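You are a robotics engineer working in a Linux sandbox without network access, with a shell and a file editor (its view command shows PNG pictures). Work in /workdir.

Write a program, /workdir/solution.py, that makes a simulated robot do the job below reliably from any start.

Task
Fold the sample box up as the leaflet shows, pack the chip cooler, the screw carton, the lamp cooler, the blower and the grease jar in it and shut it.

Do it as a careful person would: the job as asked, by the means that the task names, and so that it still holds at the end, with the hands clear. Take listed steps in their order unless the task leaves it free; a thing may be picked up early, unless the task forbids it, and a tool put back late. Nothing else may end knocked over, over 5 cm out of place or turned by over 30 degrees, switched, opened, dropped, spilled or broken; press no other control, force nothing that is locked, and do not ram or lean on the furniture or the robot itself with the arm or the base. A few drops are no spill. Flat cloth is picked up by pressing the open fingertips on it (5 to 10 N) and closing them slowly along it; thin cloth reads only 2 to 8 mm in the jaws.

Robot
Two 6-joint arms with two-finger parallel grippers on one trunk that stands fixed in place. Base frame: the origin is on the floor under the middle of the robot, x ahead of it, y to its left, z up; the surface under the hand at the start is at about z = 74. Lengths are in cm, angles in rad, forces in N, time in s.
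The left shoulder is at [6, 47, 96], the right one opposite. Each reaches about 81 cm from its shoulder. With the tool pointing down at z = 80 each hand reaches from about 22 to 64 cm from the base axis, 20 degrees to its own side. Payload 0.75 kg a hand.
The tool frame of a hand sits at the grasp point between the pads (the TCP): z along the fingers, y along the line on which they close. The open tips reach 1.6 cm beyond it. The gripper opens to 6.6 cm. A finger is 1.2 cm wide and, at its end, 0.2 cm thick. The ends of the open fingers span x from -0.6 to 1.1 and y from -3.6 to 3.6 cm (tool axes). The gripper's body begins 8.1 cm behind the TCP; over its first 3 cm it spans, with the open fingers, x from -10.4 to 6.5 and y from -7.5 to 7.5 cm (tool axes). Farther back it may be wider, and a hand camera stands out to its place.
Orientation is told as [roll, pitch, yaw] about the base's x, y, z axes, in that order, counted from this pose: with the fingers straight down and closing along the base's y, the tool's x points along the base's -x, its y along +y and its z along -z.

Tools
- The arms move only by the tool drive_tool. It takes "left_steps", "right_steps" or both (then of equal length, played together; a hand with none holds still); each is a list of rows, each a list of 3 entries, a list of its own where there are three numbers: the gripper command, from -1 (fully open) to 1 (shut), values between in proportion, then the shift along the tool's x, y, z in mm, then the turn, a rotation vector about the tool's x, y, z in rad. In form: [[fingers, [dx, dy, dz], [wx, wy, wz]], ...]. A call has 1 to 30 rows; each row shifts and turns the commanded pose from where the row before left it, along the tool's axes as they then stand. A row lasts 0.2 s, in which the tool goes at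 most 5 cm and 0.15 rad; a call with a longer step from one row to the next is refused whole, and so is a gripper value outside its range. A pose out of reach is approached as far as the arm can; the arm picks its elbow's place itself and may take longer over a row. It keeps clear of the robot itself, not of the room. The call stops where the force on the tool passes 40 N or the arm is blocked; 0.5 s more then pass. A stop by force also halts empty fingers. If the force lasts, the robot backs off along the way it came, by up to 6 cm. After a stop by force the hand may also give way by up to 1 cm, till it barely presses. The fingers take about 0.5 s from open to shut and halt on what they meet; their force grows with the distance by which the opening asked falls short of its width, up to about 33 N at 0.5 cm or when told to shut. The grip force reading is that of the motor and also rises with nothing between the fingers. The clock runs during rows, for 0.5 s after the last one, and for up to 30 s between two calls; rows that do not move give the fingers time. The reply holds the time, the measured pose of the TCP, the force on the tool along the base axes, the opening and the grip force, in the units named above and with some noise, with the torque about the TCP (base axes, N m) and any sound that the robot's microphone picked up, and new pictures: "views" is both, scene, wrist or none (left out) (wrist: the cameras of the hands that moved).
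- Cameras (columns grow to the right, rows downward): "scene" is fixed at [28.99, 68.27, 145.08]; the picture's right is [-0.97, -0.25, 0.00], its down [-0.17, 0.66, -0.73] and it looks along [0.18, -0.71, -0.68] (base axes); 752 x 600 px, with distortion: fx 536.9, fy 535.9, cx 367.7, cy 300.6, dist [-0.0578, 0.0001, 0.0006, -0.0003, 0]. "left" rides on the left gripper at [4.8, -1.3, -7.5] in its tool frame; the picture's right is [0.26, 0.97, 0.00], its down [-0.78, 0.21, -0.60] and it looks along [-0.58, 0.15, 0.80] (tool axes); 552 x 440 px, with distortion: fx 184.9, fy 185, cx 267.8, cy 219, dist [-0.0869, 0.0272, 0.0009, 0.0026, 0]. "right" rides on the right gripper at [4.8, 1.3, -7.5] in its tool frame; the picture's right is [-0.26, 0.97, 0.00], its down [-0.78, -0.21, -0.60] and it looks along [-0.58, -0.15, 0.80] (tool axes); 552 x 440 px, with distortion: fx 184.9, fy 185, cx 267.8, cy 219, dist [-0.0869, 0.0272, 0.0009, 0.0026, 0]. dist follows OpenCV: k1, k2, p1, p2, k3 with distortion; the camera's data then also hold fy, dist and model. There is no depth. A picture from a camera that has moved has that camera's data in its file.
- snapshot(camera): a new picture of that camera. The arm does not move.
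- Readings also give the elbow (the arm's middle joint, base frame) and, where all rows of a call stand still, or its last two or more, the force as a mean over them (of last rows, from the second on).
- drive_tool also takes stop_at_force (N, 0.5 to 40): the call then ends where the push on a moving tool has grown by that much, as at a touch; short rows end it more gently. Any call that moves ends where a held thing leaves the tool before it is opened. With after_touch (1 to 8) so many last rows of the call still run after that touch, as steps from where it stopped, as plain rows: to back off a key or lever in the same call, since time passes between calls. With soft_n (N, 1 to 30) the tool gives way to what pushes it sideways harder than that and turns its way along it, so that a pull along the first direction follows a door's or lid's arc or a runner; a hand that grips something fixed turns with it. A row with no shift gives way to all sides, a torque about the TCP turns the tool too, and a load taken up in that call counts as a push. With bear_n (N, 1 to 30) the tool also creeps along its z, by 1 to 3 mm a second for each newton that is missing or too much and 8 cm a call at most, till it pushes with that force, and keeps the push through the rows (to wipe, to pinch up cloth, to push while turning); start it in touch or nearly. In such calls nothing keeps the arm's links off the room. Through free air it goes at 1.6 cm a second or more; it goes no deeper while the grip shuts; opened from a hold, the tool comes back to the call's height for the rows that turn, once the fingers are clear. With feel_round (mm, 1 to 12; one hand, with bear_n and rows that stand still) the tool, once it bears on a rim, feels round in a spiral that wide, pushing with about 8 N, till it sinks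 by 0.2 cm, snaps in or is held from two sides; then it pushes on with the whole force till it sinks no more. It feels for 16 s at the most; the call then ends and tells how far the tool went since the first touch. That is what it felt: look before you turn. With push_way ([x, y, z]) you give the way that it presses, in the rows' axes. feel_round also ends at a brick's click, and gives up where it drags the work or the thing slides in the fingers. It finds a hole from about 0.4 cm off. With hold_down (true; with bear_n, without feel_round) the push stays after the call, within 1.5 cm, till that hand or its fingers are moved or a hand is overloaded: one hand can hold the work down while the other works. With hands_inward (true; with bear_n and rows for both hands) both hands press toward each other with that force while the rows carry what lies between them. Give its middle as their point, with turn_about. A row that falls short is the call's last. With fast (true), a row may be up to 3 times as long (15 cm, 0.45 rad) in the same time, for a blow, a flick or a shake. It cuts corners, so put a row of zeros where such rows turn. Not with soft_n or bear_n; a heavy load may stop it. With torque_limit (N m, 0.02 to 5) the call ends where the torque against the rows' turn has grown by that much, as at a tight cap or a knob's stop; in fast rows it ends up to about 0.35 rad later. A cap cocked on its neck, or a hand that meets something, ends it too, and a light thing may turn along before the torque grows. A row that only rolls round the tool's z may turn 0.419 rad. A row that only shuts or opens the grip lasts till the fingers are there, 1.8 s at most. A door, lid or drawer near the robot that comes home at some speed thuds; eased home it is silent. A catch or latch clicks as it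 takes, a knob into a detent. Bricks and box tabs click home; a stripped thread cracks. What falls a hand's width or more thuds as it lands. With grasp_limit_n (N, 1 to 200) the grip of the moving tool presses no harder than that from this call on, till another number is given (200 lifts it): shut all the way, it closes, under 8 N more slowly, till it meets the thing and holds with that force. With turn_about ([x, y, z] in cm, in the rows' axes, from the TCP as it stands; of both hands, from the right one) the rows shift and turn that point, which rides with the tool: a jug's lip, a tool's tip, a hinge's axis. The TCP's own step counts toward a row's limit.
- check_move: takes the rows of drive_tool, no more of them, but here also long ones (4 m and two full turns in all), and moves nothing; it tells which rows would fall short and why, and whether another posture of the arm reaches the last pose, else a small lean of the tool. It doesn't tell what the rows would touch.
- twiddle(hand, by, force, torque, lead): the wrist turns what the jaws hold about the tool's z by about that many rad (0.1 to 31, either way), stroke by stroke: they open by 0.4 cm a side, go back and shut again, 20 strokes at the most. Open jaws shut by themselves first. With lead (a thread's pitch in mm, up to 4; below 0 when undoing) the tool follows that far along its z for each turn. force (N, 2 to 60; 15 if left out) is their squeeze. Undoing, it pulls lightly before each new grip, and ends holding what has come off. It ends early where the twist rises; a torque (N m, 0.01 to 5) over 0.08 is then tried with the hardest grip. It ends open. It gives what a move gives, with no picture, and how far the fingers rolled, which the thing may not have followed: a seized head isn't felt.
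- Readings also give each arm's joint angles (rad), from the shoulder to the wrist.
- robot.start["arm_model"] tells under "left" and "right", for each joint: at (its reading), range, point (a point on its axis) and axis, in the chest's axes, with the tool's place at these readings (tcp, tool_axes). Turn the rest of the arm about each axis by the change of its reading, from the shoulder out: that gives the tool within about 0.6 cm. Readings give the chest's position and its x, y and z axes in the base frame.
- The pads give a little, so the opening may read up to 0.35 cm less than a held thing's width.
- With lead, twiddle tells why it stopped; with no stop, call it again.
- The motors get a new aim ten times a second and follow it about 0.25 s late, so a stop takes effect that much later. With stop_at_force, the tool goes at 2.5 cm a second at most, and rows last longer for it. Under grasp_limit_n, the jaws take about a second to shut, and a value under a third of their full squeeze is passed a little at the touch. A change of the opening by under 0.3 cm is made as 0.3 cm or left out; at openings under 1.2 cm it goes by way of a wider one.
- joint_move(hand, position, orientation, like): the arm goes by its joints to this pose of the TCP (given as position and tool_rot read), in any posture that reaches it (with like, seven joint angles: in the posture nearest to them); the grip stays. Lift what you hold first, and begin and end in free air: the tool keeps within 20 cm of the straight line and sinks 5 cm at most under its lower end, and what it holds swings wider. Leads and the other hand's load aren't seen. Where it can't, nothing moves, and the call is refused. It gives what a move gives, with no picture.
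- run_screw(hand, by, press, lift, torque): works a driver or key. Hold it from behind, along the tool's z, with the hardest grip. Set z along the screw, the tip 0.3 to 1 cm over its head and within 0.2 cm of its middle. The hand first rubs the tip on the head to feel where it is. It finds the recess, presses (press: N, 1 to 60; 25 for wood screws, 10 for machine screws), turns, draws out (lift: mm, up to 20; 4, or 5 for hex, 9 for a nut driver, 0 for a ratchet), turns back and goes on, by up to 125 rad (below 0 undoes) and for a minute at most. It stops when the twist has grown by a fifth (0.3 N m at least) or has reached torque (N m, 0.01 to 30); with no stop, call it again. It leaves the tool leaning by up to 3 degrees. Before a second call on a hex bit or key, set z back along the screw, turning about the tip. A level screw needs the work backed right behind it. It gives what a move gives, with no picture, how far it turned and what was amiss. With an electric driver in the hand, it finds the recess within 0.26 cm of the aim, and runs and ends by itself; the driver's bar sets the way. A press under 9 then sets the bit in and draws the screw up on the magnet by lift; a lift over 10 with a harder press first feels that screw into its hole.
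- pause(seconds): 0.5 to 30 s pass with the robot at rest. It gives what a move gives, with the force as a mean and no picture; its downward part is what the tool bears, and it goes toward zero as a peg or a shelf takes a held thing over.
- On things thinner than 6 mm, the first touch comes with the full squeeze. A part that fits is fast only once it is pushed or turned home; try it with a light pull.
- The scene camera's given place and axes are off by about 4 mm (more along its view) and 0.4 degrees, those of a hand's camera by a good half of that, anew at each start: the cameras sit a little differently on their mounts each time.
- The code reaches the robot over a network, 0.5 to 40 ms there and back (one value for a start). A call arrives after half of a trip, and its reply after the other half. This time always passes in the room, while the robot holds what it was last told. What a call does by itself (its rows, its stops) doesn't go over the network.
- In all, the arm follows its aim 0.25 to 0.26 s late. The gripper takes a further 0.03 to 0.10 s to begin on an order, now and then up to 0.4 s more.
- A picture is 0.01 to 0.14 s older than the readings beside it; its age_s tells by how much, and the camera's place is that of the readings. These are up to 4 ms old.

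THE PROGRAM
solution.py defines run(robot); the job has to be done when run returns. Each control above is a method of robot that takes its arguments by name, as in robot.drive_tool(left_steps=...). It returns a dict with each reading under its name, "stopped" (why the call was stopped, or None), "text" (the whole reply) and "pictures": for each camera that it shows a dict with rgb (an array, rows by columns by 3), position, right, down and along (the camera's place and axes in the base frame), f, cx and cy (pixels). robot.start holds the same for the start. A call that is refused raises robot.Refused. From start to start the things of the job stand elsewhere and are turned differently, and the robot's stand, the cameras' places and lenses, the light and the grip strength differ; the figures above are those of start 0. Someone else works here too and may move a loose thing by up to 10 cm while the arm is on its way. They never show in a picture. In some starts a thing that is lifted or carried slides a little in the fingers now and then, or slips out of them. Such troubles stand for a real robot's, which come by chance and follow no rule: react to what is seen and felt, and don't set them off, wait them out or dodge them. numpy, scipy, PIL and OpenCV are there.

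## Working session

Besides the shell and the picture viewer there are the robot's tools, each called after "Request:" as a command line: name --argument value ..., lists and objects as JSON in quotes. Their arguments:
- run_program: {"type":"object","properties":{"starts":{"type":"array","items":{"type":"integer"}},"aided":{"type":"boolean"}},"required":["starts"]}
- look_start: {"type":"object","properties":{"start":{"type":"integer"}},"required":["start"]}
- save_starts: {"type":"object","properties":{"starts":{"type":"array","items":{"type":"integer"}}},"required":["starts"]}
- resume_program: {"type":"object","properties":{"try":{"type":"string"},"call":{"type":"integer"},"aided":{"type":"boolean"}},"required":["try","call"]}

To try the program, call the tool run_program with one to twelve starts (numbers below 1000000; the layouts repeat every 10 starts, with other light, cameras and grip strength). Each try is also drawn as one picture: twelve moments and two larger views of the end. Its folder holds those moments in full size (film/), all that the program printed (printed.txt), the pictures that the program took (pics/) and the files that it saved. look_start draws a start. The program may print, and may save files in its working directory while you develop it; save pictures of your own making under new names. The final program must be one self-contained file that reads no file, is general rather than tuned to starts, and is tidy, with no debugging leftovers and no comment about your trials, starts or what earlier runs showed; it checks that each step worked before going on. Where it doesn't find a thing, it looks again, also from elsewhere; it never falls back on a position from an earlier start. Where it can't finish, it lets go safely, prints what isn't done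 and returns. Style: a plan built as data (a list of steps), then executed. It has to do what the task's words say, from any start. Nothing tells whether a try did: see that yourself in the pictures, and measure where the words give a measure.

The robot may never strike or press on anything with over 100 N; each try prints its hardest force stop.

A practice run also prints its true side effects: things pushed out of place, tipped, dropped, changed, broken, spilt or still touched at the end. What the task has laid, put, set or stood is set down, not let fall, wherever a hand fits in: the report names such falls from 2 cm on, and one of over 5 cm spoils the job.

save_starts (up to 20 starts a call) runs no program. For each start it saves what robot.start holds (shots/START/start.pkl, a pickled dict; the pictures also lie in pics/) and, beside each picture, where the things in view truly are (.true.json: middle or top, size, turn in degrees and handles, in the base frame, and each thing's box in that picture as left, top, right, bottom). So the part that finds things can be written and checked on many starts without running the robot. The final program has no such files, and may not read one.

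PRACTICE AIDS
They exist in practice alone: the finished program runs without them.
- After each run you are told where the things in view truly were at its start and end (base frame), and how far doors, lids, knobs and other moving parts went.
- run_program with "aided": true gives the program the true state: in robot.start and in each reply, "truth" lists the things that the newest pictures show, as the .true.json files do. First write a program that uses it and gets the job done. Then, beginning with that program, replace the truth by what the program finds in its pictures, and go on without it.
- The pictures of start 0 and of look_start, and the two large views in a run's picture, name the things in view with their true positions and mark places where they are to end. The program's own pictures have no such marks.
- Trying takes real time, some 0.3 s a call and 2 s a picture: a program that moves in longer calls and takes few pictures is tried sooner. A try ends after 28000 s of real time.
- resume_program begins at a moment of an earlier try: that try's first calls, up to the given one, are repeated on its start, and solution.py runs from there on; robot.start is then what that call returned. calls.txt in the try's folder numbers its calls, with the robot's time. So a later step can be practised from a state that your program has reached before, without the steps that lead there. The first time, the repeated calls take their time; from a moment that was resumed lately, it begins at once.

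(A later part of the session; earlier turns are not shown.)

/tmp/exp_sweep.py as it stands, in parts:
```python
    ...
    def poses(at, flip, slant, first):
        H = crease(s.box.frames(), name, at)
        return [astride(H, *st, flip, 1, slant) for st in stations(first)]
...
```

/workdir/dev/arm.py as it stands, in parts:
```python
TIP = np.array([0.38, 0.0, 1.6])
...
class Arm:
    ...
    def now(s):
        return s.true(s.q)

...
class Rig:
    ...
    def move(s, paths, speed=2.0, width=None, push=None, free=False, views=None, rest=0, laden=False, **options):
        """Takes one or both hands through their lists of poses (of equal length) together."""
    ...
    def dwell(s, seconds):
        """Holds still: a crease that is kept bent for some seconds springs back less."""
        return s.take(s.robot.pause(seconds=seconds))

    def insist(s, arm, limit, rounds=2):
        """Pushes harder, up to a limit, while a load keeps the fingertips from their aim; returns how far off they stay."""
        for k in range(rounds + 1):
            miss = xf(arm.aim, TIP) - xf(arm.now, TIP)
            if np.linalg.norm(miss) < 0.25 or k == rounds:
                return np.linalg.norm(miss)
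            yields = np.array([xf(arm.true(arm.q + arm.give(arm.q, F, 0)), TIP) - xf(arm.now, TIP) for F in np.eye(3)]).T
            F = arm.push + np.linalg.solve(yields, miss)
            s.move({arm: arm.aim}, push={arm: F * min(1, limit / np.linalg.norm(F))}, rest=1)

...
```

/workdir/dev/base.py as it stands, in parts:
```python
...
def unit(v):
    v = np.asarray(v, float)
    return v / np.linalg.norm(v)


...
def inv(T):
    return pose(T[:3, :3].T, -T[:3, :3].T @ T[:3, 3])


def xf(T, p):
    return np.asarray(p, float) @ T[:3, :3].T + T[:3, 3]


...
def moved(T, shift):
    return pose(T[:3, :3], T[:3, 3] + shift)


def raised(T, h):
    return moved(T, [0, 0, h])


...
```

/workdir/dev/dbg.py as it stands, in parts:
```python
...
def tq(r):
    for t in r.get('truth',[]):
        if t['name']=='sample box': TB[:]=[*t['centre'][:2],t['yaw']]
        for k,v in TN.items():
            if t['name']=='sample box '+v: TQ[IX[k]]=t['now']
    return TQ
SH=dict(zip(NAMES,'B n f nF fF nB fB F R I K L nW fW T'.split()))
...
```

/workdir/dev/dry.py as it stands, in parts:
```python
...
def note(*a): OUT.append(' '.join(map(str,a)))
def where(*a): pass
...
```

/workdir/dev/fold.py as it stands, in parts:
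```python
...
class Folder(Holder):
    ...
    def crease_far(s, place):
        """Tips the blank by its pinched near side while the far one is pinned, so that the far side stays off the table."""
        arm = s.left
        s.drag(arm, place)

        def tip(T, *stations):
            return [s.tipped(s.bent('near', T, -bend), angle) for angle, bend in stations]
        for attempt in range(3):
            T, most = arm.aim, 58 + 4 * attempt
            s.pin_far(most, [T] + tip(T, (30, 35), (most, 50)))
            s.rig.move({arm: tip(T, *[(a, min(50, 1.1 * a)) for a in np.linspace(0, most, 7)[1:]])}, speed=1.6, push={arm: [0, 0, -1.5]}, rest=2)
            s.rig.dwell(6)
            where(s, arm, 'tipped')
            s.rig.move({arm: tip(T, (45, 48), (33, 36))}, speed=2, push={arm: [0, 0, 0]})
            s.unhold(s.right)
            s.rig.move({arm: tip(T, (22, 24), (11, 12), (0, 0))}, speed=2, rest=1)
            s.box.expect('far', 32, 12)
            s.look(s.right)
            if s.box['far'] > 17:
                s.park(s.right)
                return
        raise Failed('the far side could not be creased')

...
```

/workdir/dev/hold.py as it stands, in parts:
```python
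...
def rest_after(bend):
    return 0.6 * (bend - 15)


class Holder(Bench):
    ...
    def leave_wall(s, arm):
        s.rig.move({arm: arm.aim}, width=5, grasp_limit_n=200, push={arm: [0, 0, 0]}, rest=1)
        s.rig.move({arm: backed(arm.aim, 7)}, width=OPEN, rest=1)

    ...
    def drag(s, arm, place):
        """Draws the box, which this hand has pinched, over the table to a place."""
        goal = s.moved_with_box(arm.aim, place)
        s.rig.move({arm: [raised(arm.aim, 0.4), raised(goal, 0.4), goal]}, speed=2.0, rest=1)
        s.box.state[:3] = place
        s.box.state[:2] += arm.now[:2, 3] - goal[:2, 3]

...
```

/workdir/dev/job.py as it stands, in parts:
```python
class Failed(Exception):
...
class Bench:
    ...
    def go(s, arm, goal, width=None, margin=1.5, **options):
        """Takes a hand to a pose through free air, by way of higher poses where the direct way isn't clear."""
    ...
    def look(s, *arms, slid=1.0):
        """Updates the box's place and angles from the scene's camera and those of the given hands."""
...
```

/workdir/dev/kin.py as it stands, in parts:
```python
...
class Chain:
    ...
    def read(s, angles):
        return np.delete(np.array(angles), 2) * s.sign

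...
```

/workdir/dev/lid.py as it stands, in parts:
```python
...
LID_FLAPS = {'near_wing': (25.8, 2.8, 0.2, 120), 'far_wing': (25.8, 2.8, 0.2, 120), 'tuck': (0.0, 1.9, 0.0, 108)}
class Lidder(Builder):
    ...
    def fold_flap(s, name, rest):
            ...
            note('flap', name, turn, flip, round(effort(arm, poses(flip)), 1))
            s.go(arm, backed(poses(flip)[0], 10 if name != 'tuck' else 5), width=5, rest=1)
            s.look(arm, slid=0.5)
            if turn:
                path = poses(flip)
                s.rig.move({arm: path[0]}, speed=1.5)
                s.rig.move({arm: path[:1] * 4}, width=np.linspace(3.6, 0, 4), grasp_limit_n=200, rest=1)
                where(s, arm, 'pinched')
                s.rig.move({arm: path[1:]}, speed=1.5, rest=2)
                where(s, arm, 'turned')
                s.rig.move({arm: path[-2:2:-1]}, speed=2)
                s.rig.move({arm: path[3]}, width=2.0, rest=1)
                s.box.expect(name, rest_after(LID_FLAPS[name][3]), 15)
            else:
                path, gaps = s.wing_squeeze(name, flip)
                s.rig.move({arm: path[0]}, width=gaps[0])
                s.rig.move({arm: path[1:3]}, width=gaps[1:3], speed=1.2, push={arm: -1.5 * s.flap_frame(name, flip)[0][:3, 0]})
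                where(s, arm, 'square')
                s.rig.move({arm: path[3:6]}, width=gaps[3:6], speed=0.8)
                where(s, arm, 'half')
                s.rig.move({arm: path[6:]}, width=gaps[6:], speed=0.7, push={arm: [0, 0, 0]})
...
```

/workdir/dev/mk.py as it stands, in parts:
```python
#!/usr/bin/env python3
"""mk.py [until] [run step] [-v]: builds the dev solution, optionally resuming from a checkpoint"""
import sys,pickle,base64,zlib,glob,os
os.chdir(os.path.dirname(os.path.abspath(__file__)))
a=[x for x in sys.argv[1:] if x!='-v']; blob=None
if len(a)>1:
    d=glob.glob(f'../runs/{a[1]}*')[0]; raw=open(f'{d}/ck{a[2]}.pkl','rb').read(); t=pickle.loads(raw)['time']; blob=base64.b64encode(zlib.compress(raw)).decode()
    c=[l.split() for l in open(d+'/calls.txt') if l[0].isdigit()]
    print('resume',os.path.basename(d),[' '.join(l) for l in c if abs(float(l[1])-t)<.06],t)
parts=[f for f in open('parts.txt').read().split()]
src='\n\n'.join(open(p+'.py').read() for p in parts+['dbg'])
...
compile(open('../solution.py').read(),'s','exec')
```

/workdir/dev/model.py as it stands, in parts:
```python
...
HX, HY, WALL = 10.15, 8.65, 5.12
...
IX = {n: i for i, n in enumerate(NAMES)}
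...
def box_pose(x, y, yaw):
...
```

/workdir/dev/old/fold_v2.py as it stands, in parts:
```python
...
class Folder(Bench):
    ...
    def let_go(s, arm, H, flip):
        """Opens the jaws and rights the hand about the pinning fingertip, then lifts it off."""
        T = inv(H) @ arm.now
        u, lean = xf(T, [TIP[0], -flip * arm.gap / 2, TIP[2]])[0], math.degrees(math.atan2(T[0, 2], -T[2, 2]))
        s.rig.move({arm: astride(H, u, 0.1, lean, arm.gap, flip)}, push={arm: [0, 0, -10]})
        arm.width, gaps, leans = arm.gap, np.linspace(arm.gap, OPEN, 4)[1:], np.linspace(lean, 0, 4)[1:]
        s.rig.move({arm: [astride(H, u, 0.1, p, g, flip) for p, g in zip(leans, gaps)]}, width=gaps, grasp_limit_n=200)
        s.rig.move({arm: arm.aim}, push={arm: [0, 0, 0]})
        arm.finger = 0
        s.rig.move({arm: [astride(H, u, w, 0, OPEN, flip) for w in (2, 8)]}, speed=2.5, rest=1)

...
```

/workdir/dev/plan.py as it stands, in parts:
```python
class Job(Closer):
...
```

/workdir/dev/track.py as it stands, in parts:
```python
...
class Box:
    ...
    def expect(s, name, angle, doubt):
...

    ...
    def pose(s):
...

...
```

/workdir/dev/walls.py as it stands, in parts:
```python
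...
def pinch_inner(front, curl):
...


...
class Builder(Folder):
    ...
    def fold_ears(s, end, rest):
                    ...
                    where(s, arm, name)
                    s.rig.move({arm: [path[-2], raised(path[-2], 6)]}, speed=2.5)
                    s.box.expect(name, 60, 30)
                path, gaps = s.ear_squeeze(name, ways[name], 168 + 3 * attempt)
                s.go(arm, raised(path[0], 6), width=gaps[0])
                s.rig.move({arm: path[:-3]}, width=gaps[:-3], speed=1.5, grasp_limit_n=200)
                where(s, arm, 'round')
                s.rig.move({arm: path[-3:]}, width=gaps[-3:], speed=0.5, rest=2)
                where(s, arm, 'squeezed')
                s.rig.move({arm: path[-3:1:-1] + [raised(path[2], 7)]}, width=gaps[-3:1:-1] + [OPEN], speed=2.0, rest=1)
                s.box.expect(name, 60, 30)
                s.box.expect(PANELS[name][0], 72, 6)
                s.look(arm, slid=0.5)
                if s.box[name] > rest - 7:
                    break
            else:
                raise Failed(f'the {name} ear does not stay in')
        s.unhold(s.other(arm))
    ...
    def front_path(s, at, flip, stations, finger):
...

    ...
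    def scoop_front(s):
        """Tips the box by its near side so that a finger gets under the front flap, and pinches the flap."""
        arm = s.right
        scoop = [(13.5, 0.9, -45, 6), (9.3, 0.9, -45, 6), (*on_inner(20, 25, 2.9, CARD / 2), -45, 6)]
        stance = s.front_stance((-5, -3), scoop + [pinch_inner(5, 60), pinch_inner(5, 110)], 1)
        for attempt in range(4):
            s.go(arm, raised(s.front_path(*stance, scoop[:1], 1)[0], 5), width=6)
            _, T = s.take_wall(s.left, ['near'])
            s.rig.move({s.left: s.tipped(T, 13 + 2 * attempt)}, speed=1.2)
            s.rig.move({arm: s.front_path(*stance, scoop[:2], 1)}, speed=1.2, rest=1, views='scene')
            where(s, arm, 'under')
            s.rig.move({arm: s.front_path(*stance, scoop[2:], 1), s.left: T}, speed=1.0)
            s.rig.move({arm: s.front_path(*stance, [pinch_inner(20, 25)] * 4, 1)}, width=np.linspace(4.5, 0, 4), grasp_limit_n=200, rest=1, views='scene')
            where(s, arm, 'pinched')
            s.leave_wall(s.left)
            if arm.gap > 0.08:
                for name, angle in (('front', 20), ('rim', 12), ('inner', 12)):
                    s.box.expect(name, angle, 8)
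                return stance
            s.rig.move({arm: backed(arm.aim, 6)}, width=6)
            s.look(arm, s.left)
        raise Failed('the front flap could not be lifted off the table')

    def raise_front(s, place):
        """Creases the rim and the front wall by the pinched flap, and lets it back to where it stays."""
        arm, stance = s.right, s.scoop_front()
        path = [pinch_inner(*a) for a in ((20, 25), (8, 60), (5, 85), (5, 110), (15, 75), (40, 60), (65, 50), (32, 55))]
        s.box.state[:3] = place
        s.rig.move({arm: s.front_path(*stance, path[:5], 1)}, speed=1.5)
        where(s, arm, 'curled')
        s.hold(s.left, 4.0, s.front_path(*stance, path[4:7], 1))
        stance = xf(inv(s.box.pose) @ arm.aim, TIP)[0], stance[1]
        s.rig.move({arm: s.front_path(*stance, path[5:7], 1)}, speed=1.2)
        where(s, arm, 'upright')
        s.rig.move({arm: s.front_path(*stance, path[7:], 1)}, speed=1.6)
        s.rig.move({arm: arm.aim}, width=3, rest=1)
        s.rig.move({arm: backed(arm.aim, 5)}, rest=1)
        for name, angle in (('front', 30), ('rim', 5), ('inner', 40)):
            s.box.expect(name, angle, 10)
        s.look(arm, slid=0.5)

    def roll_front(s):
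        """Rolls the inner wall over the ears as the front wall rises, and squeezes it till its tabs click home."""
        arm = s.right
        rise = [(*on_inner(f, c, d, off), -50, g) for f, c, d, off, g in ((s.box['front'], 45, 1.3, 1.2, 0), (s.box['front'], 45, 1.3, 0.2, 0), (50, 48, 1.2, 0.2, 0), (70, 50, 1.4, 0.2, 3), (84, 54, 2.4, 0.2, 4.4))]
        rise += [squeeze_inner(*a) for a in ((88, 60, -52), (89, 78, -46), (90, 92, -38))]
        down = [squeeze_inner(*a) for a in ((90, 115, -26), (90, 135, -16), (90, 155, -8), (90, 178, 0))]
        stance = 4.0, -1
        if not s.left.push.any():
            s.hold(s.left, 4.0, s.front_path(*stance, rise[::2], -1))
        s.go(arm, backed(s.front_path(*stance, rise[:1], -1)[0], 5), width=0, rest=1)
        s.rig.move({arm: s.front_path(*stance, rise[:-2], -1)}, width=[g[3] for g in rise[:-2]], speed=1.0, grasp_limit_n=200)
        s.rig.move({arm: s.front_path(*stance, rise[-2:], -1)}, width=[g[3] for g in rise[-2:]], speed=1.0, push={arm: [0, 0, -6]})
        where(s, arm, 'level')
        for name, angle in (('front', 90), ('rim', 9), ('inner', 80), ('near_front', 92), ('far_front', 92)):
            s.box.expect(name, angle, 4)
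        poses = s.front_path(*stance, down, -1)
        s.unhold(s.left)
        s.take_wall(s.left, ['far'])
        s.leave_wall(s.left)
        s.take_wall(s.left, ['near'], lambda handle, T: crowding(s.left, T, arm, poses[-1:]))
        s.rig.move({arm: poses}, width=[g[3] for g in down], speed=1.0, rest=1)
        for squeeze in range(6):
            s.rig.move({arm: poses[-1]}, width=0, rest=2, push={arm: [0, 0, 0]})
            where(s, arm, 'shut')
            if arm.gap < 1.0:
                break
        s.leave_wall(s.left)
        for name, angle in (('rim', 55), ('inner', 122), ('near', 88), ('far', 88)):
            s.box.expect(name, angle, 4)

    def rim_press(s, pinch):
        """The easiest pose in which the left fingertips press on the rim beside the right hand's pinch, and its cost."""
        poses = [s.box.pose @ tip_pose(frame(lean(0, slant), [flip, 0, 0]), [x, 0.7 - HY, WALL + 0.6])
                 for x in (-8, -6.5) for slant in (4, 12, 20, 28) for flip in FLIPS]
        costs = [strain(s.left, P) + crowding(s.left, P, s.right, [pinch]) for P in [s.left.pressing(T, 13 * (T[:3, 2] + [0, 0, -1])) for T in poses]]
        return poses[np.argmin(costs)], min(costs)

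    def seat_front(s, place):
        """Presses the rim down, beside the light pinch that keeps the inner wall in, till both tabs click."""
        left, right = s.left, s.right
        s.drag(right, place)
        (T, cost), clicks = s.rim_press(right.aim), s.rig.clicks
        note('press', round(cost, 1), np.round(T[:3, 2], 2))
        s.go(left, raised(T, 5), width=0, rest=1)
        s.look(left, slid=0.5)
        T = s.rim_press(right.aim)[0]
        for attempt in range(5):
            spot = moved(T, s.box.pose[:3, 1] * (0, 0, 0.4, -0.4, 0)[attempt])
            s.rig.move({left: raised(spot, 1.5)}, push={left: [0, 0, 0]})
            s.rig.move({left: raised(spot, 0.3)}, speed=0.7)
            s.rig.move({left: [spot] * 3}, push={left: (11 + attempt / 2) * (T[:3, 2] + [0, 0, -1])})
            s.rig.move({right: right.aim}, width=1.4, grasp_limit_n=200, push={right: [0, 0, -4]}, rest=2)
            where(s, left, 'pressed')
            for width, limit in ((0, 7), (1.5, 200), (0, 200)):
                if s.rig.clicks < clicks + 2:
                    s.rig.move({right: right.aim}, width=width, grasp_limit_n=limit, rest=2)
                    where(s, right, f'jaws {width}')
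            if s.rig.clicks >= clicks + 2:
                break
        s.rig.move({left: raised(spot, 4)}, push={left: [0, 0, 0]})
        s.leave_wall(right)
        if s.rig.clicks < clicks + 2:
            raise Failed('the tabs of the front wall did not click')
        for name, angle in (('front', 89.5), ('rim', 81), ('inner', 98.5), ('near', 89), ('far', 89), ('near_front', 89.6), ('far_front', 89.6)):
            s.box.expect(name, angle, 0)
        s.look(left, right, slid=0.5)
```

```bash
cd /workdir/dev; cp walls.py old/walls_v4.py; python3 - <<'E'
t=open('walls.py').read()
t=t.replace("scoop + [pinch_inner(5, 60), pinch_inner(5, 110)], 1)","scoop + [pinch_inner(5, 60), pinch_inner(5, 98)], 1)")
t=t.replace("((20, 25), (8, 60), (5, 85), (5, 110), (15, 75), (40, 60), (65, 50), (32, 55))]","((20, 25), (8, 60), (5, 80), (5, 98), (15, 70), (35, 58), (54, 50), (32, 55))]")
t=t.replace('''        s.rig.move({arm: s.front_path(*stance, path[:5], 1)}, speed=1.5)
        where(s, arm, 'curled')
''','''        s.rig.move({arm: s.front_path(*stance, path[:4], 1)}, speed=1.5)
        s.rig.dwell(6)
        where(s, arm, 'curled')
        s.rig.move({arm: s.front_path(*stance, path[4:5], 1)}, speed=1.5)
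''')
t=t.replace('''        where(s, arm, 'upright')
''','''        s.rig.dwell(8)
        where(s, arm, 'upright')
''')
a=t.index("        for attempt in range(5):\n            spot = moved(T")
b=t.index("        s.rig.move({left: raised(spot, 4)}")
t=t[:a]+'''        for attempt in range(5):
            spot = moved(T, s.box.pose[:3, 1] * (0, 0.3, -0.3, 0, 0.3)[attempt])
            s.rig.move({left: raised(spot, 1.5)}, push={left: [0, 0, 0]})
            if attempt:
                s.rig.move({right: right.aim}, width=1.4, grasp_limit_n=200, rest=1)
            s.rig.move({right: right.aim}, width=0, grasp_limit_n=200, rest=2)
            where(s, right, 'hard')
            s.rig.move({right: right.aim}, grasp_limit_n=6)
            where(s, right, 'light')
            s.rig.move({left: raised(spot, 0.3)}, speed=0.7)
            s.rig.move({left: [spot] * 3}, push={left: (11.5 + attempt / 2) * (T[:3, 2] + [0, 0, -1])}, rest=4)
            where(s, left, 'pressed')
            where(s, right, 'pressed')
            if s.rig.clicks >= clicks + 2:
                break
'''+t[b:]
open('walls.py','w').write(t)
t=open('lid.py').read()
t=t.replace('''                s.rig.move({arm: path[1:]}, speed=1.5, rest=2)
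''','''                s.rig.move({arm: path[1:]}, speed=1.5)
                s.rig.dwell(8)
''')
t=t.replace("s.box.expect(name, rest_after(LID_FLAPS[name][3]), 15)","s.box.expect(name, 0.55 * LID_FLAPS[name][3], 15)")
t=t.replace('''rest=4)
                where(s, arm, 'squeezed')''','''rest=1)
                s.rig.dwell(6)
                where(s, arm, 'squeezed')''')
open('lid.py','w').write(t)
E
./mk.py 99 096_start6 11
```

```text
resume 096_start6 ['206 396.6 s drive_tool', '207 396.6 s snapshot'] 396.6
```

Request:
resume_program --try "096_start6" --call 207 --aided true

```text
start 6: the program ran to its end; ended at 550 s after 90 calls; force stops 0; side effects: none; picture: runs/097_start6/film.png
truly, at the start (base frame, cm): sample box middle [46.0, 6.7, 74.1], turned -11.0 degrees; chip cooler middle [38.1, -25.0, 75.2], turned -96.0 degrees; sample box inside top [46.1, 6.9, 74.3], turned -11.0 degrees; screw carton middle [50.5, -34.7, 75.1], turned -117.0 degrees; lamp cooler middle [48.2, -24.3, 75.2], turned -84.0 degrees; blower middle [61.3, -17.0, 75.0], turned -97.0 degrees; grease jar middle [57.6, -36.2, 75.4], turned -120.0 degrees; sample box left side middle [33.6, 9.2, 74.1], turned to 0.0 degrees (shut 90.0, open 0.0); sample box left front ear middle [31.4, -1.8, 74.1], turned to -0.0 degrees (shut 90.0, open 0.0); sample box front wall middle [43.8, -4.3, 74.1], turned to -0.0 degrees (shut 90.0, open 0.0); sample box wall top middle [43.3, -7.1, 74.1], turned to -0.0 degrees (shut 90.0, open 0.0); sample box inner wall middle [42.7, -9.9, 74.1], turned to -0.0 degrees (shut 90.0, open 0.0); sample box left back ear middle [35.8, 20.2, 74.1], turned to 0.0 degrees (shut 90.0, open 0.0); sample box back wall middle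 [48.3, 17.7, 74.1], turned to -0.0 degrees (shut 90.0, open 0.0); sample box right side middle [58.5, 4.2, 74.1], turned to 0.0 degrees (shut 90.0, open 0.0); sample box right front ear middle [56.3, -6.8, 74.1], turned to -0.0 degrees (shut 90.0, open 0.0)
truly, at the end (base frame, cm): sample box middle [41.7, 0.9, 74.2], turned -15.0 degrees; chip cooler middle [38.1, -25.0, 75.2], turned -96.0 degrees; sample box inside top [41.7, 1.1, 74.3], turned -15.0 degrees; screw carton middle [50.5, -34.7, 75.1], turned -117.0 degrees; lamp cooler middle [48.2, -24.3, 75.2], turned -84.0 degrees; blower middle [61.3, -17.0, 75.0], turned -97.0 degrees; grease jar middle [57.6, -36.2, 75.4], turned -120.0 degrees; sample box inner wall middle [39.3, -8.2, 79.7], turned to 71.0 degrees (shut 90.0, open 0.0); sample box wall top middle [38.7, -10.5, 78.5], turned to 38.4 degrees (shut 90.0, open 0.0); sample box front wall middle [39.1, -9.0, 76.2], turned to 52.2 degrees (shut 90.0, open 0.0); sample box left side middle [31.6, 3.6, 76.7], turned to 83.5 degrees (shut 90.0, open 0.0); sample box right side middle [51.7, -1.7, 76.7], turned to 84.9 degrees (shut 90.0, open 0.0); sample box right back ear middle [51.1, 7.1, 76.9], turned to 88.4 degrees (shut 90.0, open 0.0); sample box left back ear middle [36.5, 11.1, 77.0], turned to 85.2 degrees (shut 90.0, open 0.0); sample box back wall middle [44.5, 11.8, 74.2], turned to -0.0 degrees (shut 90.0, open 0.0); sample box lid middle [47.3, 22.1, 74.1], turned to 0.0 degrees (shut 90.0, open 0.0)
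truly, parts that move: sample box left side turns from 90 (shut) to 0 (open) degrees: 0 at the start, 0 to 139.6 on the way, 83.5 at the end; sample box left front ear turns from 90 (shut) to 0 (open) degrees: -0 at the start, -7.4 to 165.6 on the way, 85.9 at the end; sample box front wall turns from 90 (shut) to 0 (open) degrees: -0 at the start, -0 to 90.6 on the way, 52.2 at the end; sample box wall top turns from 90 (shut) to 0 (open) degrees: -0 at the start, -0 to 71 on the way, 38.4 at the end; sample box inner wall turns from 90 (shut) to 0 (open) degrees: -0 at the start, -0 to 125.2 on the way, 71 at the end; sample box left back ear turns from 90 (shut) to 0 (open) degrees: 0 at the start, -7.6 to 165.3 on the way, 85.2 at the end; sample box back wall turns from 90 (shut) to 0 (open) degrees: -0 at the start, -1.8 to 7.5 on the way, -0 at the end; sample box right side turns from 90 (shut) to 0 (open) degrees: 0 at the start, 0 to 141.9 on the way, 84.9 at the end
FAILED the tabs of the front wall did not click
```

```bash
cd /workdir/dev; cat > nn <<'E'
#!/bin/bash
# nn RUN [from [to]]: compact notes between steps
d=$(ls -d /workdir/runs/$1* | tail -1)
sed -n "/== ${2:-0} /,/== ${3:-99} /p" $d/notes.txt | sed -E 's/np.float64//g; s/  */ /g; s/\[ /[/g; s/ \]/]/g; s/ fW1( |$)/ /; s/stopped in row/row/; s/: the force on the tool passed its limit at 40 N.*//; s/look#([0-9]+ [0-9]+ [0-9.]+) \[[^]]*\]/look\1/; s/ (nF|fF|nB|fB)(8[5-9]|9[0-2])//g; s/ n8[89] f8[89]//g; s/ F(89|90) R(7[6-9]|8[01]) I(9[89]|10[0-4])//g' | cut -c1-${W:-170}
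E
chmod +x nn; ./nn 097 11
```

```text
397 == 11 raise_front (39, 4, -5)
397 front (-5, -1) 2.2
405 take ('near', 0, 1, 0) 0.0
409 look0 221 0.66 n78 f85 nF84 | d[0.2 -0.1 -0.6] n79 f85 
413 took l tip[-10.3 0.1 1.5] err[-0.2 0.1 -0.4] gap0.19 g25.1 F[0. 0. 4.] n89 f85 [40.1 9.9 2.] 
416 under r tip[-5.1 -15.8 3.2] err[-0.1 -0. 0.] gap5.98 g0.0 F[-7. -8. 5.] n91 f85 [40.4 9.8 2.] 
421 pinched r tip[-5.3 -16.2 4.] err[-0.3 -0.1 -0.3] gap0.22 g25.2 F[-4. -1. 3.] n89 f85 F15 R12 I13 K2 [40.1 9.8 2.] 
434 curled r tip[-4.9 -13.8 3.6] err[0.1 -0. 0.1] gap0.19 g24.3 F[-5. -10. 3.] n83 f85 F9 R13 I80 [39.5 4.2 -5.] 
435 press left 0.2 tilt 22 gap 1.9
437 look1 298 0.97 n74 f84 nF84 F30 R20 I19 | d[0.3 -0.1 -0.2] n83 f85 F10 R7 I64 K2 
442 held l tip[1. 3.9 0.4] err[-0. -0.1 0.1] gap0.0 g19.8 F[2. -1. 19.] n83 f85 F17 R7 I59 [39.4 4.1 -5.] 
452 upright r tip[-5.7 -11.4 7.3] err[-0.1 -0.1 -0.3] gap0.19 g25.6 F[-6. -11. 0.] o20/75.79 n83 f85 F56 R5 I45 [39.4 4.1 -5.] 
456 look2 228 1.00 n82 f86 nF84 F28 R6 I43 | d[0.3 -0.1 -0.3] n83 f85 F29 R3 I45 
456 == 12 roll_front
466 level r tip[4.3 -7.2 4.2] err[0.3 -0.3 -0.2] gap4.74 g1.4 F[-8. -8. 7.] o20/75.79 n83 f85 F89 R12 I84 [39.4 4.1 -5.] 
468 take ('far', 4.5, -1, -24) 2.0
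470 look3 369 1.00 n84 f86 F91 R9 I80 | d[0.1 -0. -0.5] n83 f85 F90 R12 I85 
474 took l tip[10.1 4.2 2.2] err[-0. -0.3 0.1] gap0.19 g24.8 F[-9. 8. 3.] o4/79.22 n83 f89 F90 R11 I85 [39.4 4.1 -5.] 
478 take ('near', 2, 1, 0) 0.1
481 look4 227 0.99 n83 f85 F91 R9 I80 | d[0.1 -0.1 -0.7] n83 f85 F90 R11 I85 
485 took l tip[-10.3 2.2 1.6] err[-0.2 0.2 -0.3] gap0.19 g24.8 F[0. -1. 5.] o5/79.17 n88 f85 F90 R11 I86 [39.4 4.2 -5.] 
489 shut r tip[4.4 -8.2 2.5] err[0.1 0. 0.6] gap1.02 g25.2 F[-17. -20. 10.] n89 f87 F91 R50 I124 [39.3 4.2 -5.] 
491 shut r tip[4.4 -8.3 2.5] err[0.1 -0. 0.5] gap0.84 g25.4 F[-16. -20. 9.] F91 R55 I123 [39.4 4.2 -5.] 
494 == 13 seat_front (42, 1, -15)
495 press 1.0 [0.45 -0.12 -0.88]
506 look5 289 0.98 n90 f88 F90 R55 I122 | d[0.2 -0.2 -0.2] F90 R60 I120 
508 hard r tip[4.3 -8.4 2.4] err[-0.1 0.5 0.5] gap0.81 g25.1 F[2. 6. 10.] F90 R60 I120 [41.5 1.8 -13.] 
509 light r tip[4.3 -8.5 2.4] err[-0.1 0.4 0.5] gap0.87 g6.1 F[-11. -8. 5.] F90 R60 I120 [41.5 1.8 -13.] 
512 pressed l tip[-8.2 -7.8 5.6] err[-0.2 0.1 -0.1] gap0.0 g19.0 F[-5. 3. 20.] F90 R65 I115 [41.6 1.7 -13.] 
512 pressed r tip[4.3 -8.5 2.4] err[-0.1 0.4 0.4] gap0.87 g6.9 F[-8. -5. 6.] o20/81.28 F90 R65 I115 [41.6 1.7 -13.] 
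520 hard r tip[4.4 -8.7 2.2] err[-0. 0.2 0.2] gap0.84 g12.2 F[-6. -4. 7.] F90 R60 I119 [41.6 1.5 -14.] 
521 light r tip[4.4 -8.7 2.2] err[-0. 0.2 0.2] gap0.84 g12.2 F[-7. -5. 5.] F90 R60 I119 [41.6 1.5 -14.] 
524 pressed l tip[-8.1 -6.2 3.5] err[-0.1 1.5 -2.2] gap0.0 g19.3 F[3. -9. 10.] F90 R60 I119 [41.6 1.5 -14.] 
524 pressed r tip[4.4 -8.7 2.2] err[0. 0.2 0.2] gap0.84 g12.3 F[-6. -4. 6.] o10/79.19 F90 R60 I119 [41.6 1.5 -14.] 
527 hard r tip[4.5 -8.8 2.] err[0.1 0.1 0.1] gap0.81 g22.6 F[7. 8. 8.] F90 R59 I120 [41.7 1.4 -14.] 
529 light r tip[4.5 -8.8 2.] err[0.1 0.1 0.1] gap0.87 g6.6 F[6. 9. 8.] F90 R60 I119 [41.7 1.4 -14.] 
532 pressed l tip[-8.3 -8.3 5.6] err[-0.3 -0. -0.1] gap0.0 g18.9 F[-0. -14. 22.] F90 R70 I110 [41.7 1.4 -14.] 
532 pressed r tip[4.5 -8.8 1.9] err[0.1 0.1 -0.] gap0.9 g7.5 F[3. 6. 3.] o22/81.22 F90 R70 I110 [41.7 1.4 -14.] 
535 hard r tip[4.5 -9.1 1.8] err[0.1 -0.2 -0.1] gap0.81 g24.7 F[-2. -1. 6.] F90 R63 I117 [41.7 1.2 -14.] 
536 light r tip[4.5 -9.1 1.8] err[0.1 -0.2 -0.1] gap0.87 g6.9 F[-11. -9. 5.] F90 R63 I117 [41.7 1.2 -14.] 
539 pressed l tip[-7.9 -6.3 3.4] err[0.1 1.6 -2.3] gap0.0 g19.6 F[3. -8. 11.] F90 R63 I117 [41.7 1.2 -14.] 
539 pressed r tip[4.5 -9.1 1.8] err[0.1 -0.2 -0.1] gap0.87 g6.2 F[-10. -8. 4.] o11/79.04 F90 R63 I117 [41.7 1.2 -14.] 
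542 hard r tip[4.5 -9.1 1.7] err[0.1 -0.2 -0.2] gap0.81 g19.9 F[-10. -9. 2.] F90 R60 I119 [41.7 1.2 -14.] 
543 light r tip[4.5 -9.1 1.7] err[0.1 -0.2 -0.2] gap0.87 g6.9 F[7. 9. 7.] F90 R61 I119 [41.7 1.2 -14.] 
546 pressed l tip[-7.9 -6. 3.4] err[0.1 1.7 -2.3] gap0.0 g19.0 F[2. -7. 11.] F90 R61 I119 [41.7 1.2 -14.] 
546 pressed r tip[4.6 -9.1 1.7] err[0.1 -0.2 -0.2] gap0.87 g6.0 F[6. 7. 8.] o11/79.07 F90 R61 I119 [41.7 1.2 -14.] 
```

```bash
cd /workdir/dev; cat > exp.py <<'E'
def fine(s,a,tag):
    q=tq(s.rig.last); B=inv(box_pose(*TB))
    note(tag,a.hand[0],' '.join(f"{SH[n]}{q[IX[n]]:.1f}" for n in ('near','far','front','rim','inner')),'tip',np.round(xf(B@a.now,TIP),2),'F',np.round(a.force),'gap',s.right.gap,np.round(TB,1))
def seat(s, place):
    left, right = s.left, s.right
    s.drag(right, place)
    s.rig.move({right: right.aim}, push={right: [0, 0, 0]})
    right.q_aim = right.q.copy()
    s.rig.move({right: right.aim}, width=0, grasp_limit_n=200, rest=1)
    (T, cost), clicks = s.rim_press(right.aim), s.rig.clicks
    s.go(left, raised(T, 5), width=0, rest=1)
    s.look(left, slid=0.5)
    T = moved(s.rim_press(right.aim)[0], -0.2 * s.box.pose[:3, 1])
    s.rig.move({left: raised(T, 1.5)})
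    s.rig.move({left: raised(T, 0.3)}, speed=0.7); fine(s,left,'above')
    way = unit(T[:3, 2] + [0, 0, -2])
    for F in (10, 15, 20):
        s.rig.move({left: [T] * 2}, push={left: F * way}, rest=1); fine(s,left,f'F{F}')
    s.rig.move({right: right.aim}, width=2.5, rest=2); fine(s,left,'opened')
    s.rig.dwell(5); fine(s,left,'dwelt')
    for F in (23, 26, 29, 32):
        r=s.rig.move({left: [T] * 2}, push={left: F * way}, rest=1); fine(s,left,f'F{F}')
        if r['stopped'] or s.rig.clicks > clicks: break
    s.rig.dwell(3); fine(s,left,'dwelt')
    s.rig.move({left: raised(T, 4)}, push={left: [0, 0, 0]}); fine(s,left,'off')
Job.seat_front = seat
E
cp parts.main parts.txt; echo exp >> parts.txt; ./mk.py 14 097_start6 13
```

```text
resume 097_start6 ['260 493.8 s drive_tool'] 493.8
```

Request:
resume_program --try "097_start6" --call 260 --aided true

```text
start 6: the program ran to its end; ended at 532 s after 21 calls; force stops 0; side effects: sample box inner is still touched; picture: runs/098_start6/film.png
truly, at the start (base frame, cm): sample box middle [46.0, 6.7, 74.1], turned -11.0 degrees; chip cooler middle [38.1, -25.0, 75.2], turned -96.0 degrees; sample box inside top [46.1, 6.9, 74.3], turned -11.0 degrees; screw carton middle [50.5, -34.7, 75.1], turned -117.0 degrees; lamp cooler middle [48.2, -24.3, 75.2], turned -84.0 degrees; blower middle [61.3, -17.0, 75.0], turned -97.0 degrees; grease jar middle [57.6, -36.2, 75.4], turned -120.0 degrees; sample box left side middle [33.6, 9.2, 74.1], turned to 0.0 degrees (shut 90.0, open 0.0); sample box left front ear middle [31.4, -1.8, 74.1], turned to -0.0 degrees (shut 90.0, open 0.0); sample box front wall middle [43.8, -4.3, 74.1], turned to -0.0 degrees (shut 90.0, open 0.0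); sample box wall top middle [43.3, -7.1, 74.1], turned to -0.0 degrees (shut 90.0, open 0.0); sample box inner wall middle [42.7, -9.9, 74.1], turned to -0.0 degrees (shut 90.0, open 0.0); sample box left back ear middle [35.8, 20.2, 74.1], turned to 0.0 degrees (shut 90.0, open 0.0); sample box back wall middle [48.3, 17.7, 74.1], turned to -0.0 degrees (shut 90.0, open 0.0); sample box right side middle [58.5, 4.2, 74.1], turned to 0.0 degrees (shut 90.0, open 0.0); sample box right front ear middle [56.3, -6.8, 74.1], turned to -0.0 degrees (shut 90.0, open 0.0)
truly, at the end (base frame, cm): sample box middle [41.6, 1.6, 74.2], turned -14.0 degrees; chip cooler middle [38.1, -25.0, 75.2], turned -96.0 degrees; sample box inside top [41.6, 1.8, 74.3], turned -14.0 degrees; screw carton middle [50.5, -34.7, 75.1], turned -117.0 degrees; lamp cooler middle [48.2, -24.3, 75.2], turned -84.0 degrees; blower middle [61.3, -17.0, 75.0], turned -97.0 degrees; grease jar middle [57.6, -36.2, 75.4], turned -120.0 degrees; sample box inner wall middle [39.8, -5.5, 77.1], turned to 91.6 degrees (shut 90.0, open 0.0); sample box front wall middle [39.5, -6.8, 76.7], turned to 88.5 degrees (shut 90.0, open 0.0); sample box wall top middle [39.6, -6.6, 79.4], turned to 70.4 degrees (shut 90.0, open 0.0); sample box right side middle [51.5, -0.8, 76.7], turned to 88.1 degrees (shut 90.0, open 0.0); sample box left side middle [31.6, 4.0, 76.7], turned to 88.1 degrees (shut 90.0, open 0.0); sample box right back ear middle [50.7, 8.0, 76.8], turned to 88.8 degrees (shut 90.0, open 0.0); sample box left back ear middle [36.4, 11.7, 76.8], turned to 85.6 degrees (shut 90.0, open 0.0); sample box back wall middle [44.2, 12.5, 74.2], turned to -0.0 degrees (shut 90.0, open 0.0); sample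 box lid middle [46.7, 22.9, 74.1], turned to 0.0 degrees (shut 90.0, open 0.0)
truly, parts that move: sample box left side turns from 90 (shut) to 0 (open) degrees: 0 at the start, 0 to 90.9 on the way, 88.1 at the end; sample box left front ear turns from 90 (shut) to 0 (open) degrees: -0 at the start, -0 to 90.5 on the way, 89.5 at the end; sample box front wall turns from 90 (shut) to 0 (open) degrees: -0 at the start, -0 to 90.6 on the way, 88.5 at the end; sample box wall top turns from 90 (shut) to 0 (open) degrees: -0 at the start, -0 to 80.3 on the way, 70.4 at the end; sample box inner wall turns from 90 (shut) to 0 (open) degrees: -0 at the start, -0 to 125.2 on the way, 91.6 at the end; sample box left back ear turns from 90 (shut) to 0 (open) degrees: 0 at the start, 0 to 85.7 on the way, 85.6 at the end; sample box back wall turns from 90 (shut) to 0 (open) degrees: -0 at the start, -1 to 2.3 on the way, -0 at the end; sample box right side turns from 90 (shut) to 0 (open) degrees: 0 at the start, 0 to 89 on the way, 88.1 at the end
```

```bash
cd /workdir/dev; ./nn 098 13
```

```text
494 == 13 seat_front (42, 1, -15)
510 look0 276 0.98 n90 f85 F90 R55 I122 | d[0.3 -0.2 -0.1] F90 R59 I120 
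512 above l n89.1 f87.9 F90.5 R59.4 I120.0 tip [-7.87 -8.19 6.03] F [2. -5. 4.] gap 0.81 [41.5 1.8 -13.]
513 F10 l n89.1 f87.9 F90.5 R59.5 I120.0 tip [-8. -8.17 5.71] F [-0. -3. 12.] gap 0.81 [41.6 1.8 -13.]
514 F15 l n89.1 f88.0 F90.5 R59.7 I119.8 tip [-8. -8.17 5.7] F [2. -13. 16.] gap 0.81 [41.6 1.8 -13.]
516 F20 l n89.1 f88.0 F90.5 R59.8 I119.6 tip [-7.99 -8.15 5.7] F [-4. 5. 19.] gap 0.81 [41.6 1.8 -13.]
517 opened l n88.1 f88.1 F90.4 R63.0 I101.9 tip [-8. -8.08 5.66] F [-2. 4. 19.] gap 2.54 [41.6 1.8 -13.]
522 dwelt l n88.4 f88.4 F90.5 R70.2 I96.2 tip [-8.01 -8.03 5.58] F [-2. 3. 18.] gap 2.54 [41.6 1.8 -13.]
524 F23 l n88.6 f88.6 F90.5 R75.9 I90.9 tip [-7.98 -7.99 5.53] F [2. -11. 22.] gap 2.54 [41.6 1.8 -13.]
525 F26 l n88.6 f88.6 F89.1 R80.3 I86.6 tip [-7.99 -8.09 5.5] F [-1. -2. 25.] gap 2.51 [41.6 1.8 -13.]
526 F29 l n88.6 f88.6 F89.3 R79.8 I87.0 tip [-8. -8.08 5.51] F [-2. -0. 27.] gap 2.51 [41.6 1.8 -13.]
527 F32 l n88.6 f88.6 F89.3 R79.9 I86.8 tip [-7.99 -8.07 5.5] F [2. -11. 31.] gap 2.54 [41.6 1.8 -13.]
530 dwelt l n88.6 f88.6 F89.3 R80.2 I86.3 tip [-7.99 -8.06 5.5] F [0. -11. 30.] gap 2.54 [41.6 1.8 -13.]
532 off l n88.1 f88.1 F88.5 R70.4 I91.6 tip [-7.74 -8.42 10.] F [-1. 3. -7.] gap 2.54 [41.6 1.6 -14.]
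```

```bash
cd /workdir/dev; python3 - <<'E'
t=open('walls.py').read()
a=t.index("    def seat_front(s, place):")
t=t[:a]+'''    def seat_front(s, place):
        """Presses the rim flat, pinches the inner wall in, and presses again till both tabs click."""
        left, right = s.left, s.right
        s.drag(right, place)
        s.rig.move({right: right.now}, rest=1)
        (T, cost), clicks = s.rim_press(right.aim), s.rig.clicks
        note('press', round(cost, 1), np.round(T[:3, 2], 2))
        way = unit(T[:3, 2] + [0, 0, -2])
        for attempt in range(4):
            s.go(left, raised(T, 5), width=0, rest=1)
            s.look(left, slid=0.5)
            T = moved(s.rim_press(right.aim)[0], s.box.pose[:3, 1] * (0, -0.2, 0.2, 0)[attempt])
            s.rig.move({left: raised(T, 1.5)})
            s.rig.move({left: raised(T, 0.3)}, speed=0.7)
            s.rig.move({right: right.aim}, width=2.6, grasp_limit_n=200, rest=1)
            s.rig.move({left: [T] * 4}, push={left: 26 * way})
            s.rig.dwell(7)
            where(s, left, 'flat')
            on_rim = left.now[2, 3] > T[2, 3] - 1
            s.rig.move({left: [T] * 2}, push={left: 6 * way})
            for squeeze in range(4):
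                s.rig.move({right: right.aim}, width=0, rest=2)
                where(s, right, 'hard')
                if right.gap < 0.93:
                    break
            if on_rim and s.rig.clicks < clicks + 2:
                s.rig.move({right: right.aim}, grasp_limit_n=6, push={right: [0, 0, -4]})
                s.rig.move({left: [T] * 4}, push={left: (28 + attempt) * way}, rest=4)
                where(s, left, 'pressed')
            s.rig.move({left: raised(T, 4), right: right.aim}, push={left: [0, 0, 0], right: [0, 0, 0]})
            if s.rig.clicks >= clicks + 2:
                break
        s.leave_wall(right)
        if s.rig.clicks < clicks + 2:
            raise Failed('the tabs of the front wall did not click')
        for name, angle in (('front', 89.5), ('rim', 80), ('inner', 99.5), ('near', 89), ('far', 89), ('near_front', 89.6), ('far_front', 89.6)):
            s.box.expect(name, angle, 0)
        s.look(left, right, slid=0.5)
'''
t=t.replace("[x, 0.7 - HY, WALL + 0.6]","[x, 0.5 - HY, WALL + 0.5]")
open('walls.py','w').write(t)
E
cp parts.main parts.txt; ./mk.py 99 097_start6 13
```

```text
resume 097_start6 ['260 493.8 s drive_tool'] 493.8
```

Request:
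resume_program --try "097_start6" --call 260 --aided true

```text
start 6: the program ran to its end; ended at 600 s after 65 calls; force stops 0; side effects: none; picture: runs/099_start6/film.png
truly, at the start (base frame, cm): sample box middle [46.0, 6.7, 74.1], turned -11.0 degrees; chip cooler middle [38.1, -25.0, 75.2], turned -96.0 degrees; sample box inside top [46.1, 6.9, 74.3], turned -11.0 degrees; screw carton middle [50.5, -34.7, 75.1], turned -117.0 degrees; lamp cooler middle [48.2, -24.3, 75.2], turned -84.0 degrees; blower middle [61.3, -17.0, 75.0], turned -97.0 degrees; grease jar middle [57.6, -36.2, 75.4], turned -120.0 degrees; sample box left side middle [33.6, 9.2, 74.1], turned to 0.0 degrees (shut 90.0, open 0.0); sample box left front ear middle [31.4, -1.8, 74.1], turned to -0.0 degrees (shut 90.0, open 0.0); sample box front wall middle [43.8, -4.3, 74.1], turned to -0.0 degrees (shut 90.0, open 0.0); sample box wall top middle [43.3, -7.1, 74.1], turned to -0.0 degrees (shut 90.0, open 0.0); sample box inner wall middle [42.7, -9.9, 74.1], turned to -0.0 degrees (shut 90.0, open 0.0); sample box left back ear middle [35.8, 20.2, 74.1], turned to 0.0 degrees (shut 90.0, open 0.0); sample box back wall middle [48.3, 17.7, 74.1], turned to -0.0 degrees (shut 90.0, open 0.0); sample box right side middle [58.5, 4.2, 74.1], turned to 0.0 degrees (shut 90.0, open 0.0); sample box right front ear middle [56.3, -6.8, 74.1], turned to -0.0 degrees (shut 90.0, open 0.0)
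truly, at the end (base frame, cm): sample box middle [41.8, 2.2, 74.2], turned -14.0 degrees; chip cooler middle [38.1, -25.0, 75.2], turned -96.0 degrees; sample box inside top [41.9, 2.3, 74.3], turned -14.0 degrees; screw carton middle [50.5, -34.7, 75.1], turned -117.0 degrees; lamp cooler middle [48.2, -24.3, 75.2], turned -84.0 degrees; blower middle [61.3, -17.0, 75.0], turned -97.0 degrees; grease jar middle [57.6, -36.2, 75.4], turned -120.0 degrees; sample box inner wall middle [39.6, -6.6, 79.3], turned to 65.8 degrees (shut 90.0, open 0.0); sample box left front ear middle [32.6, -4.3, 76.8], turned to 85.5 degrees (shut 90.0, open 0.0); sample box wall top middle [39.0, -9.1, 78.6], turned to 50.9 degrees (shut 90.0, open 0.0); sample box front wall middle [39.3, -7.7, 76.2], turned to 53.6 degrees (shut 90.0, open 0.0); sample box left side middle [31.8, 4.7, 76.7], turned to 87.3 degrees (shut 90.0, open 0.0); sample box right side middle [51.8, -0.3, 76.7], turned to 87.1 degrees (shut 90.0, open 0.0); sample box left back ear middle [36.7, 12.3, 76.8], turned to 85.4 degrees (shut 90.0, open 0.0); sample box right back ear middle [51.1, 8.5, 76.8], turned to 88.4 degrees (shut 90.0, open 0.0); sample box back wall middle [44.5, 13.1, 74.1], turned to -0.0 degrees (shut 90.0, open 0.0)
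truly, parts that move: sample box left side turns from 90 (shut) to 0 (open) degrees: 0 at the start, 0 to 89.7 on the way, 87.3 at the end; sample box left front ear turns from 90 (shut) to 0 (open) degrees: -0 at the start, -0 to 92.8 on the way, 85.5 at the end; sample box front wall turns from 90 (shut) to 0 (open) degrees: -0 at the start, -0 to 90.6 on the way, 53.6 at the end; sample box wall top turns from 90 (shut) to 0 (open) degrees: -0 at the start, -0 to 94.7 on the way, 50.9 at the end; sample box inner wall turns from 90 (shut) to 0 (open) degrees: -0 at the start, -0 to 122.5 on the way, 65.8 at the end; sample box left back ear turns from 90 (shut) to 0 (open) degrees: 0 at the start, 0 to 85.6 on the way, 85.4 at the end; sample box back wall turns from 90 (shut) to 0 (open) degrees: -0 at the start, -1.6 to 0.5 on the way, -0 at the end; sample box right side turns from 90 (shut) to 0 (open) degrees: 0 at the start, 0 to 89.7 on the way, 87.1 at the end
FAILED the tabs of the front wall did not click
```

```bash
cd /workdir/dev; ./nn 099 13 | sed -E 's/tip\[[^]]*\] //'
```

```text
494 == 13 seat_front (42, 1, -15)
496 press 1.3 [0.45 -0.12 -0.88]
509 look0 165 0.71 n89 f81 F85 R55 I122 | d[0.4 -0. -0.5] F90 R59 I120 K-2 
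522 flat l err[-0.2 1.5 -2.4] gap0.0 g19.3 F[1. -1. 12.] F87 R43 I102 [41.6 1.7 -12.] 
525 hard r err[0.3 0.7 1.2] gap0.9 g25.7 F[7. 7. 0.] o-2/79.00 n87 f88 F90 R53 I122 [41.5 2.2 -10.] 
527 look1 275 0.98 n88 f81 F89 R55 I122 | d[0.2 -0.1 0.3] F90 R56 I122 K-1 
539 flat l err[0.1 0.2 -0.1] gap0.0 g19.2 F[2. -9. 24.] nF93 F91 R75 I72 [41.9 2.4 -12.] 
542 hard r err[0.3 0.8 1.4] gap1.08 g25.2 F[-0. -0. 0.] o9/81.22 F90 R74 I96 [41.9 2.5 -12.] 
543 hard r err[0.3 0.8 1.4] gap1.08 g24.8 F[-1. -1. 0.] o8/81.22 F90 R74 I97 [41.9 2.5 -12.] 
544 hard r err[0.3 0.8 1.4] gap1.08 g25.1 F[-1. -1. 0.] o9/81.22 F90 R74 I97 [41.9 2.5 -12.] 
545 hard r err[0.3 0.8 1.4] gap1.05 g25.2 F[-1. -0. -0.] o10/81.22 F90 R74 I97 [41.9 2.5 -12.] 
548 pressed l err[0. 0.2 -0.] gap0.0 g19.3 F[-1. -4. 26.] o1/79.44 F89 R74 I97 [41.9 2.4 -12.] 
551 look2 296 0.98 F90 R55 I122 | d[0.2 -0.2 0.5] F89 R70 I103 
563 flat l err[-0. 0.3 -0.3] gap0.0 g19.1 F[-3. -2. 25.] F89 R92 I69 [41.9 2.5 -13.] 
566 hard r err[0.4 0.7 1.4] gap1.21 g24.8 F[8. 9. 1.] o8/81.06 F89 R86 I78 [42. 2.3 -13.] 
567 hard r err[0.4 0.7 1.4] gap1.21 g25.1 F[8. 9. 0.] o10/81.06 F89 R86 I78 [42. 2.3 -13.] 
568 hard r err[0.4 0.7 1.4] gap1.21 g25.3 F[8. 8. 0.] o10/81.06 F89 R86 I79 [42. 2.3 -13.] 
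569 hard r err[0.4 0.7 1.4] gap1.21 g24.7 F[8. 7. 0.] o9/81.06 F89 R86 I79 [42. 2.3 -13.] 
572 pressed l err[0. 0.2 -0.2] gap0.0 g19.4 F[-4. -1. 27.] o2/79.47 F89 R86 I79 [42. 2.3 -13.] 
574 look3 308 0.98 nF93 F89 R55 I122 | d[0.3 -0.2 0.5] F89 R80 I87 
586 flat l err[0.1 0.4 -0.3] gap0.0 g19.2 F[-1. -4. 26.] n90 f90 F89 R95 I63 [42. 2.4 -13.] 
589 hard r err[0.4 0.7 1.5] gap1.12 g25.2 F[9. 9. 1.] o10/81.13 F89 R79 I88 [42. 2.4 -13.] 
590 hard r err[0.4 0.7 1.5] gap1.12 g24.7 F[7. 10. 1.] o11/81.13 F89 R79 I89 [42. 2.4 -13.] 
591 hard r err[0.4 0.7 1.5] gap1.12 g24.9 F[7. 8. -1.] o11/81.13 F89 R79 I89 [42. 2.4 -13.] 
592 hard r err[0.4 0.7 1.5] gap1.12 g24.9 F[7. 7. -0.] o11/81.13 F89 R79 I89 [42. 2.4 -13.] 
596 pressed l err[0.2 0.3 -0.1] gap0.0 g19.1 F[1. -13. 32.] o3/79.54 F89 R79 I89 [42. 2.4 -13.] 
```

```bash
cd /workdir/dev; python3 - <<'E'
t=open('walls.py').read()
t=t.replace("        s.rig.move({right: right.now}, rest=1)\n","        s.rig.relax(right)\n")
a=t.index("            s.rig.move({left: raised(T, 1.5)})\n")
b=t.index("            if s.rig.clicks >= clicks + 2:\n                break\n        s.leave_wall(right)")
t=t[:a]+'''            s.rig.move({left: raised(T, 1.5)})
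            s.squeeze(right, 0.93)
            s.rig.move({right: right.aim}, grasp_limit_n=6, push={right: [0, 0, -4]})
            where(s, right, 'light')
            s.rig.move({left: raised(T, 0.3)}, speed=0.7)
            s.rig.move({left: [T] * 3}, push={left: 14 * way}, rest=1)
            where(s, left, 'on')
            if left.now[2, 3] > T[2, 3] - 0.5:
                s.rig.move({left: [T] * 4}, push={left: (28 + attempt) * way}, rest=3)
                where(s, left, 'pressed')
                s.rig.dwell(7)
                where(s, left, 'dwelt')
            s.rig.move({left: raised(T, 4), right: right.aim}, push={left: [0, 0, 0], right: [0, 0, 0]})
'''+t[b:]
t=t.replace('''"""Presses the rim flat, pinches the inner wall in, and presses again till both tabs click."""''','''"""Presses the rim down, beside the light pinch that keeps the inner wall in, till both tabs click."""''')
t=t.replace('''        for squeeze in range(6):
            s.rig.move({arm: poses[-1]}, width=0, rest=2, push={arm: [0, 0, 0]})
            where(s, arm, 'shut')
            if arm.gap < 1.0:
                break
''','''        s.rig.move({arm: arm.aim}, push={arm: [0, 0, 0]})
        s.squeeze(arm, 1.0)
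''')
t=t.replace('''    def roll_front(s):''','''    def squeeze(s, arm, gap):
        """Shuts the jaws again and again, since they halt on card that then gives, till they are down to this opening."""
        for attempt in range(8):
            s.rig.move({arm: arm.aim}, width=0, grasp_limit_n=200, rest=2)
            where(s, arm, 'shut')
            if arm.gap < gap:
                return True
        return False

    def roll_front(s):''')
open('walls.py','w').write(t)
t=open('arm.py').read()
t=t.replace('''    def insist(s, arm''','''    def relax(s, arm):
        """Makes the pose that a hand has got to its aim, so that it stops straining against what it holds."""
        arm.q_aim = arm.q.copy()
        s.move({arm: arm.aim}, rest=1)

    def insist(s, arm''')
open('arm.py','w').write(t)
E
./mk.py 99 097_start6 13
```

```text
resume 097_start6 ['260 493.8 s drive_tool'] 493.8
```

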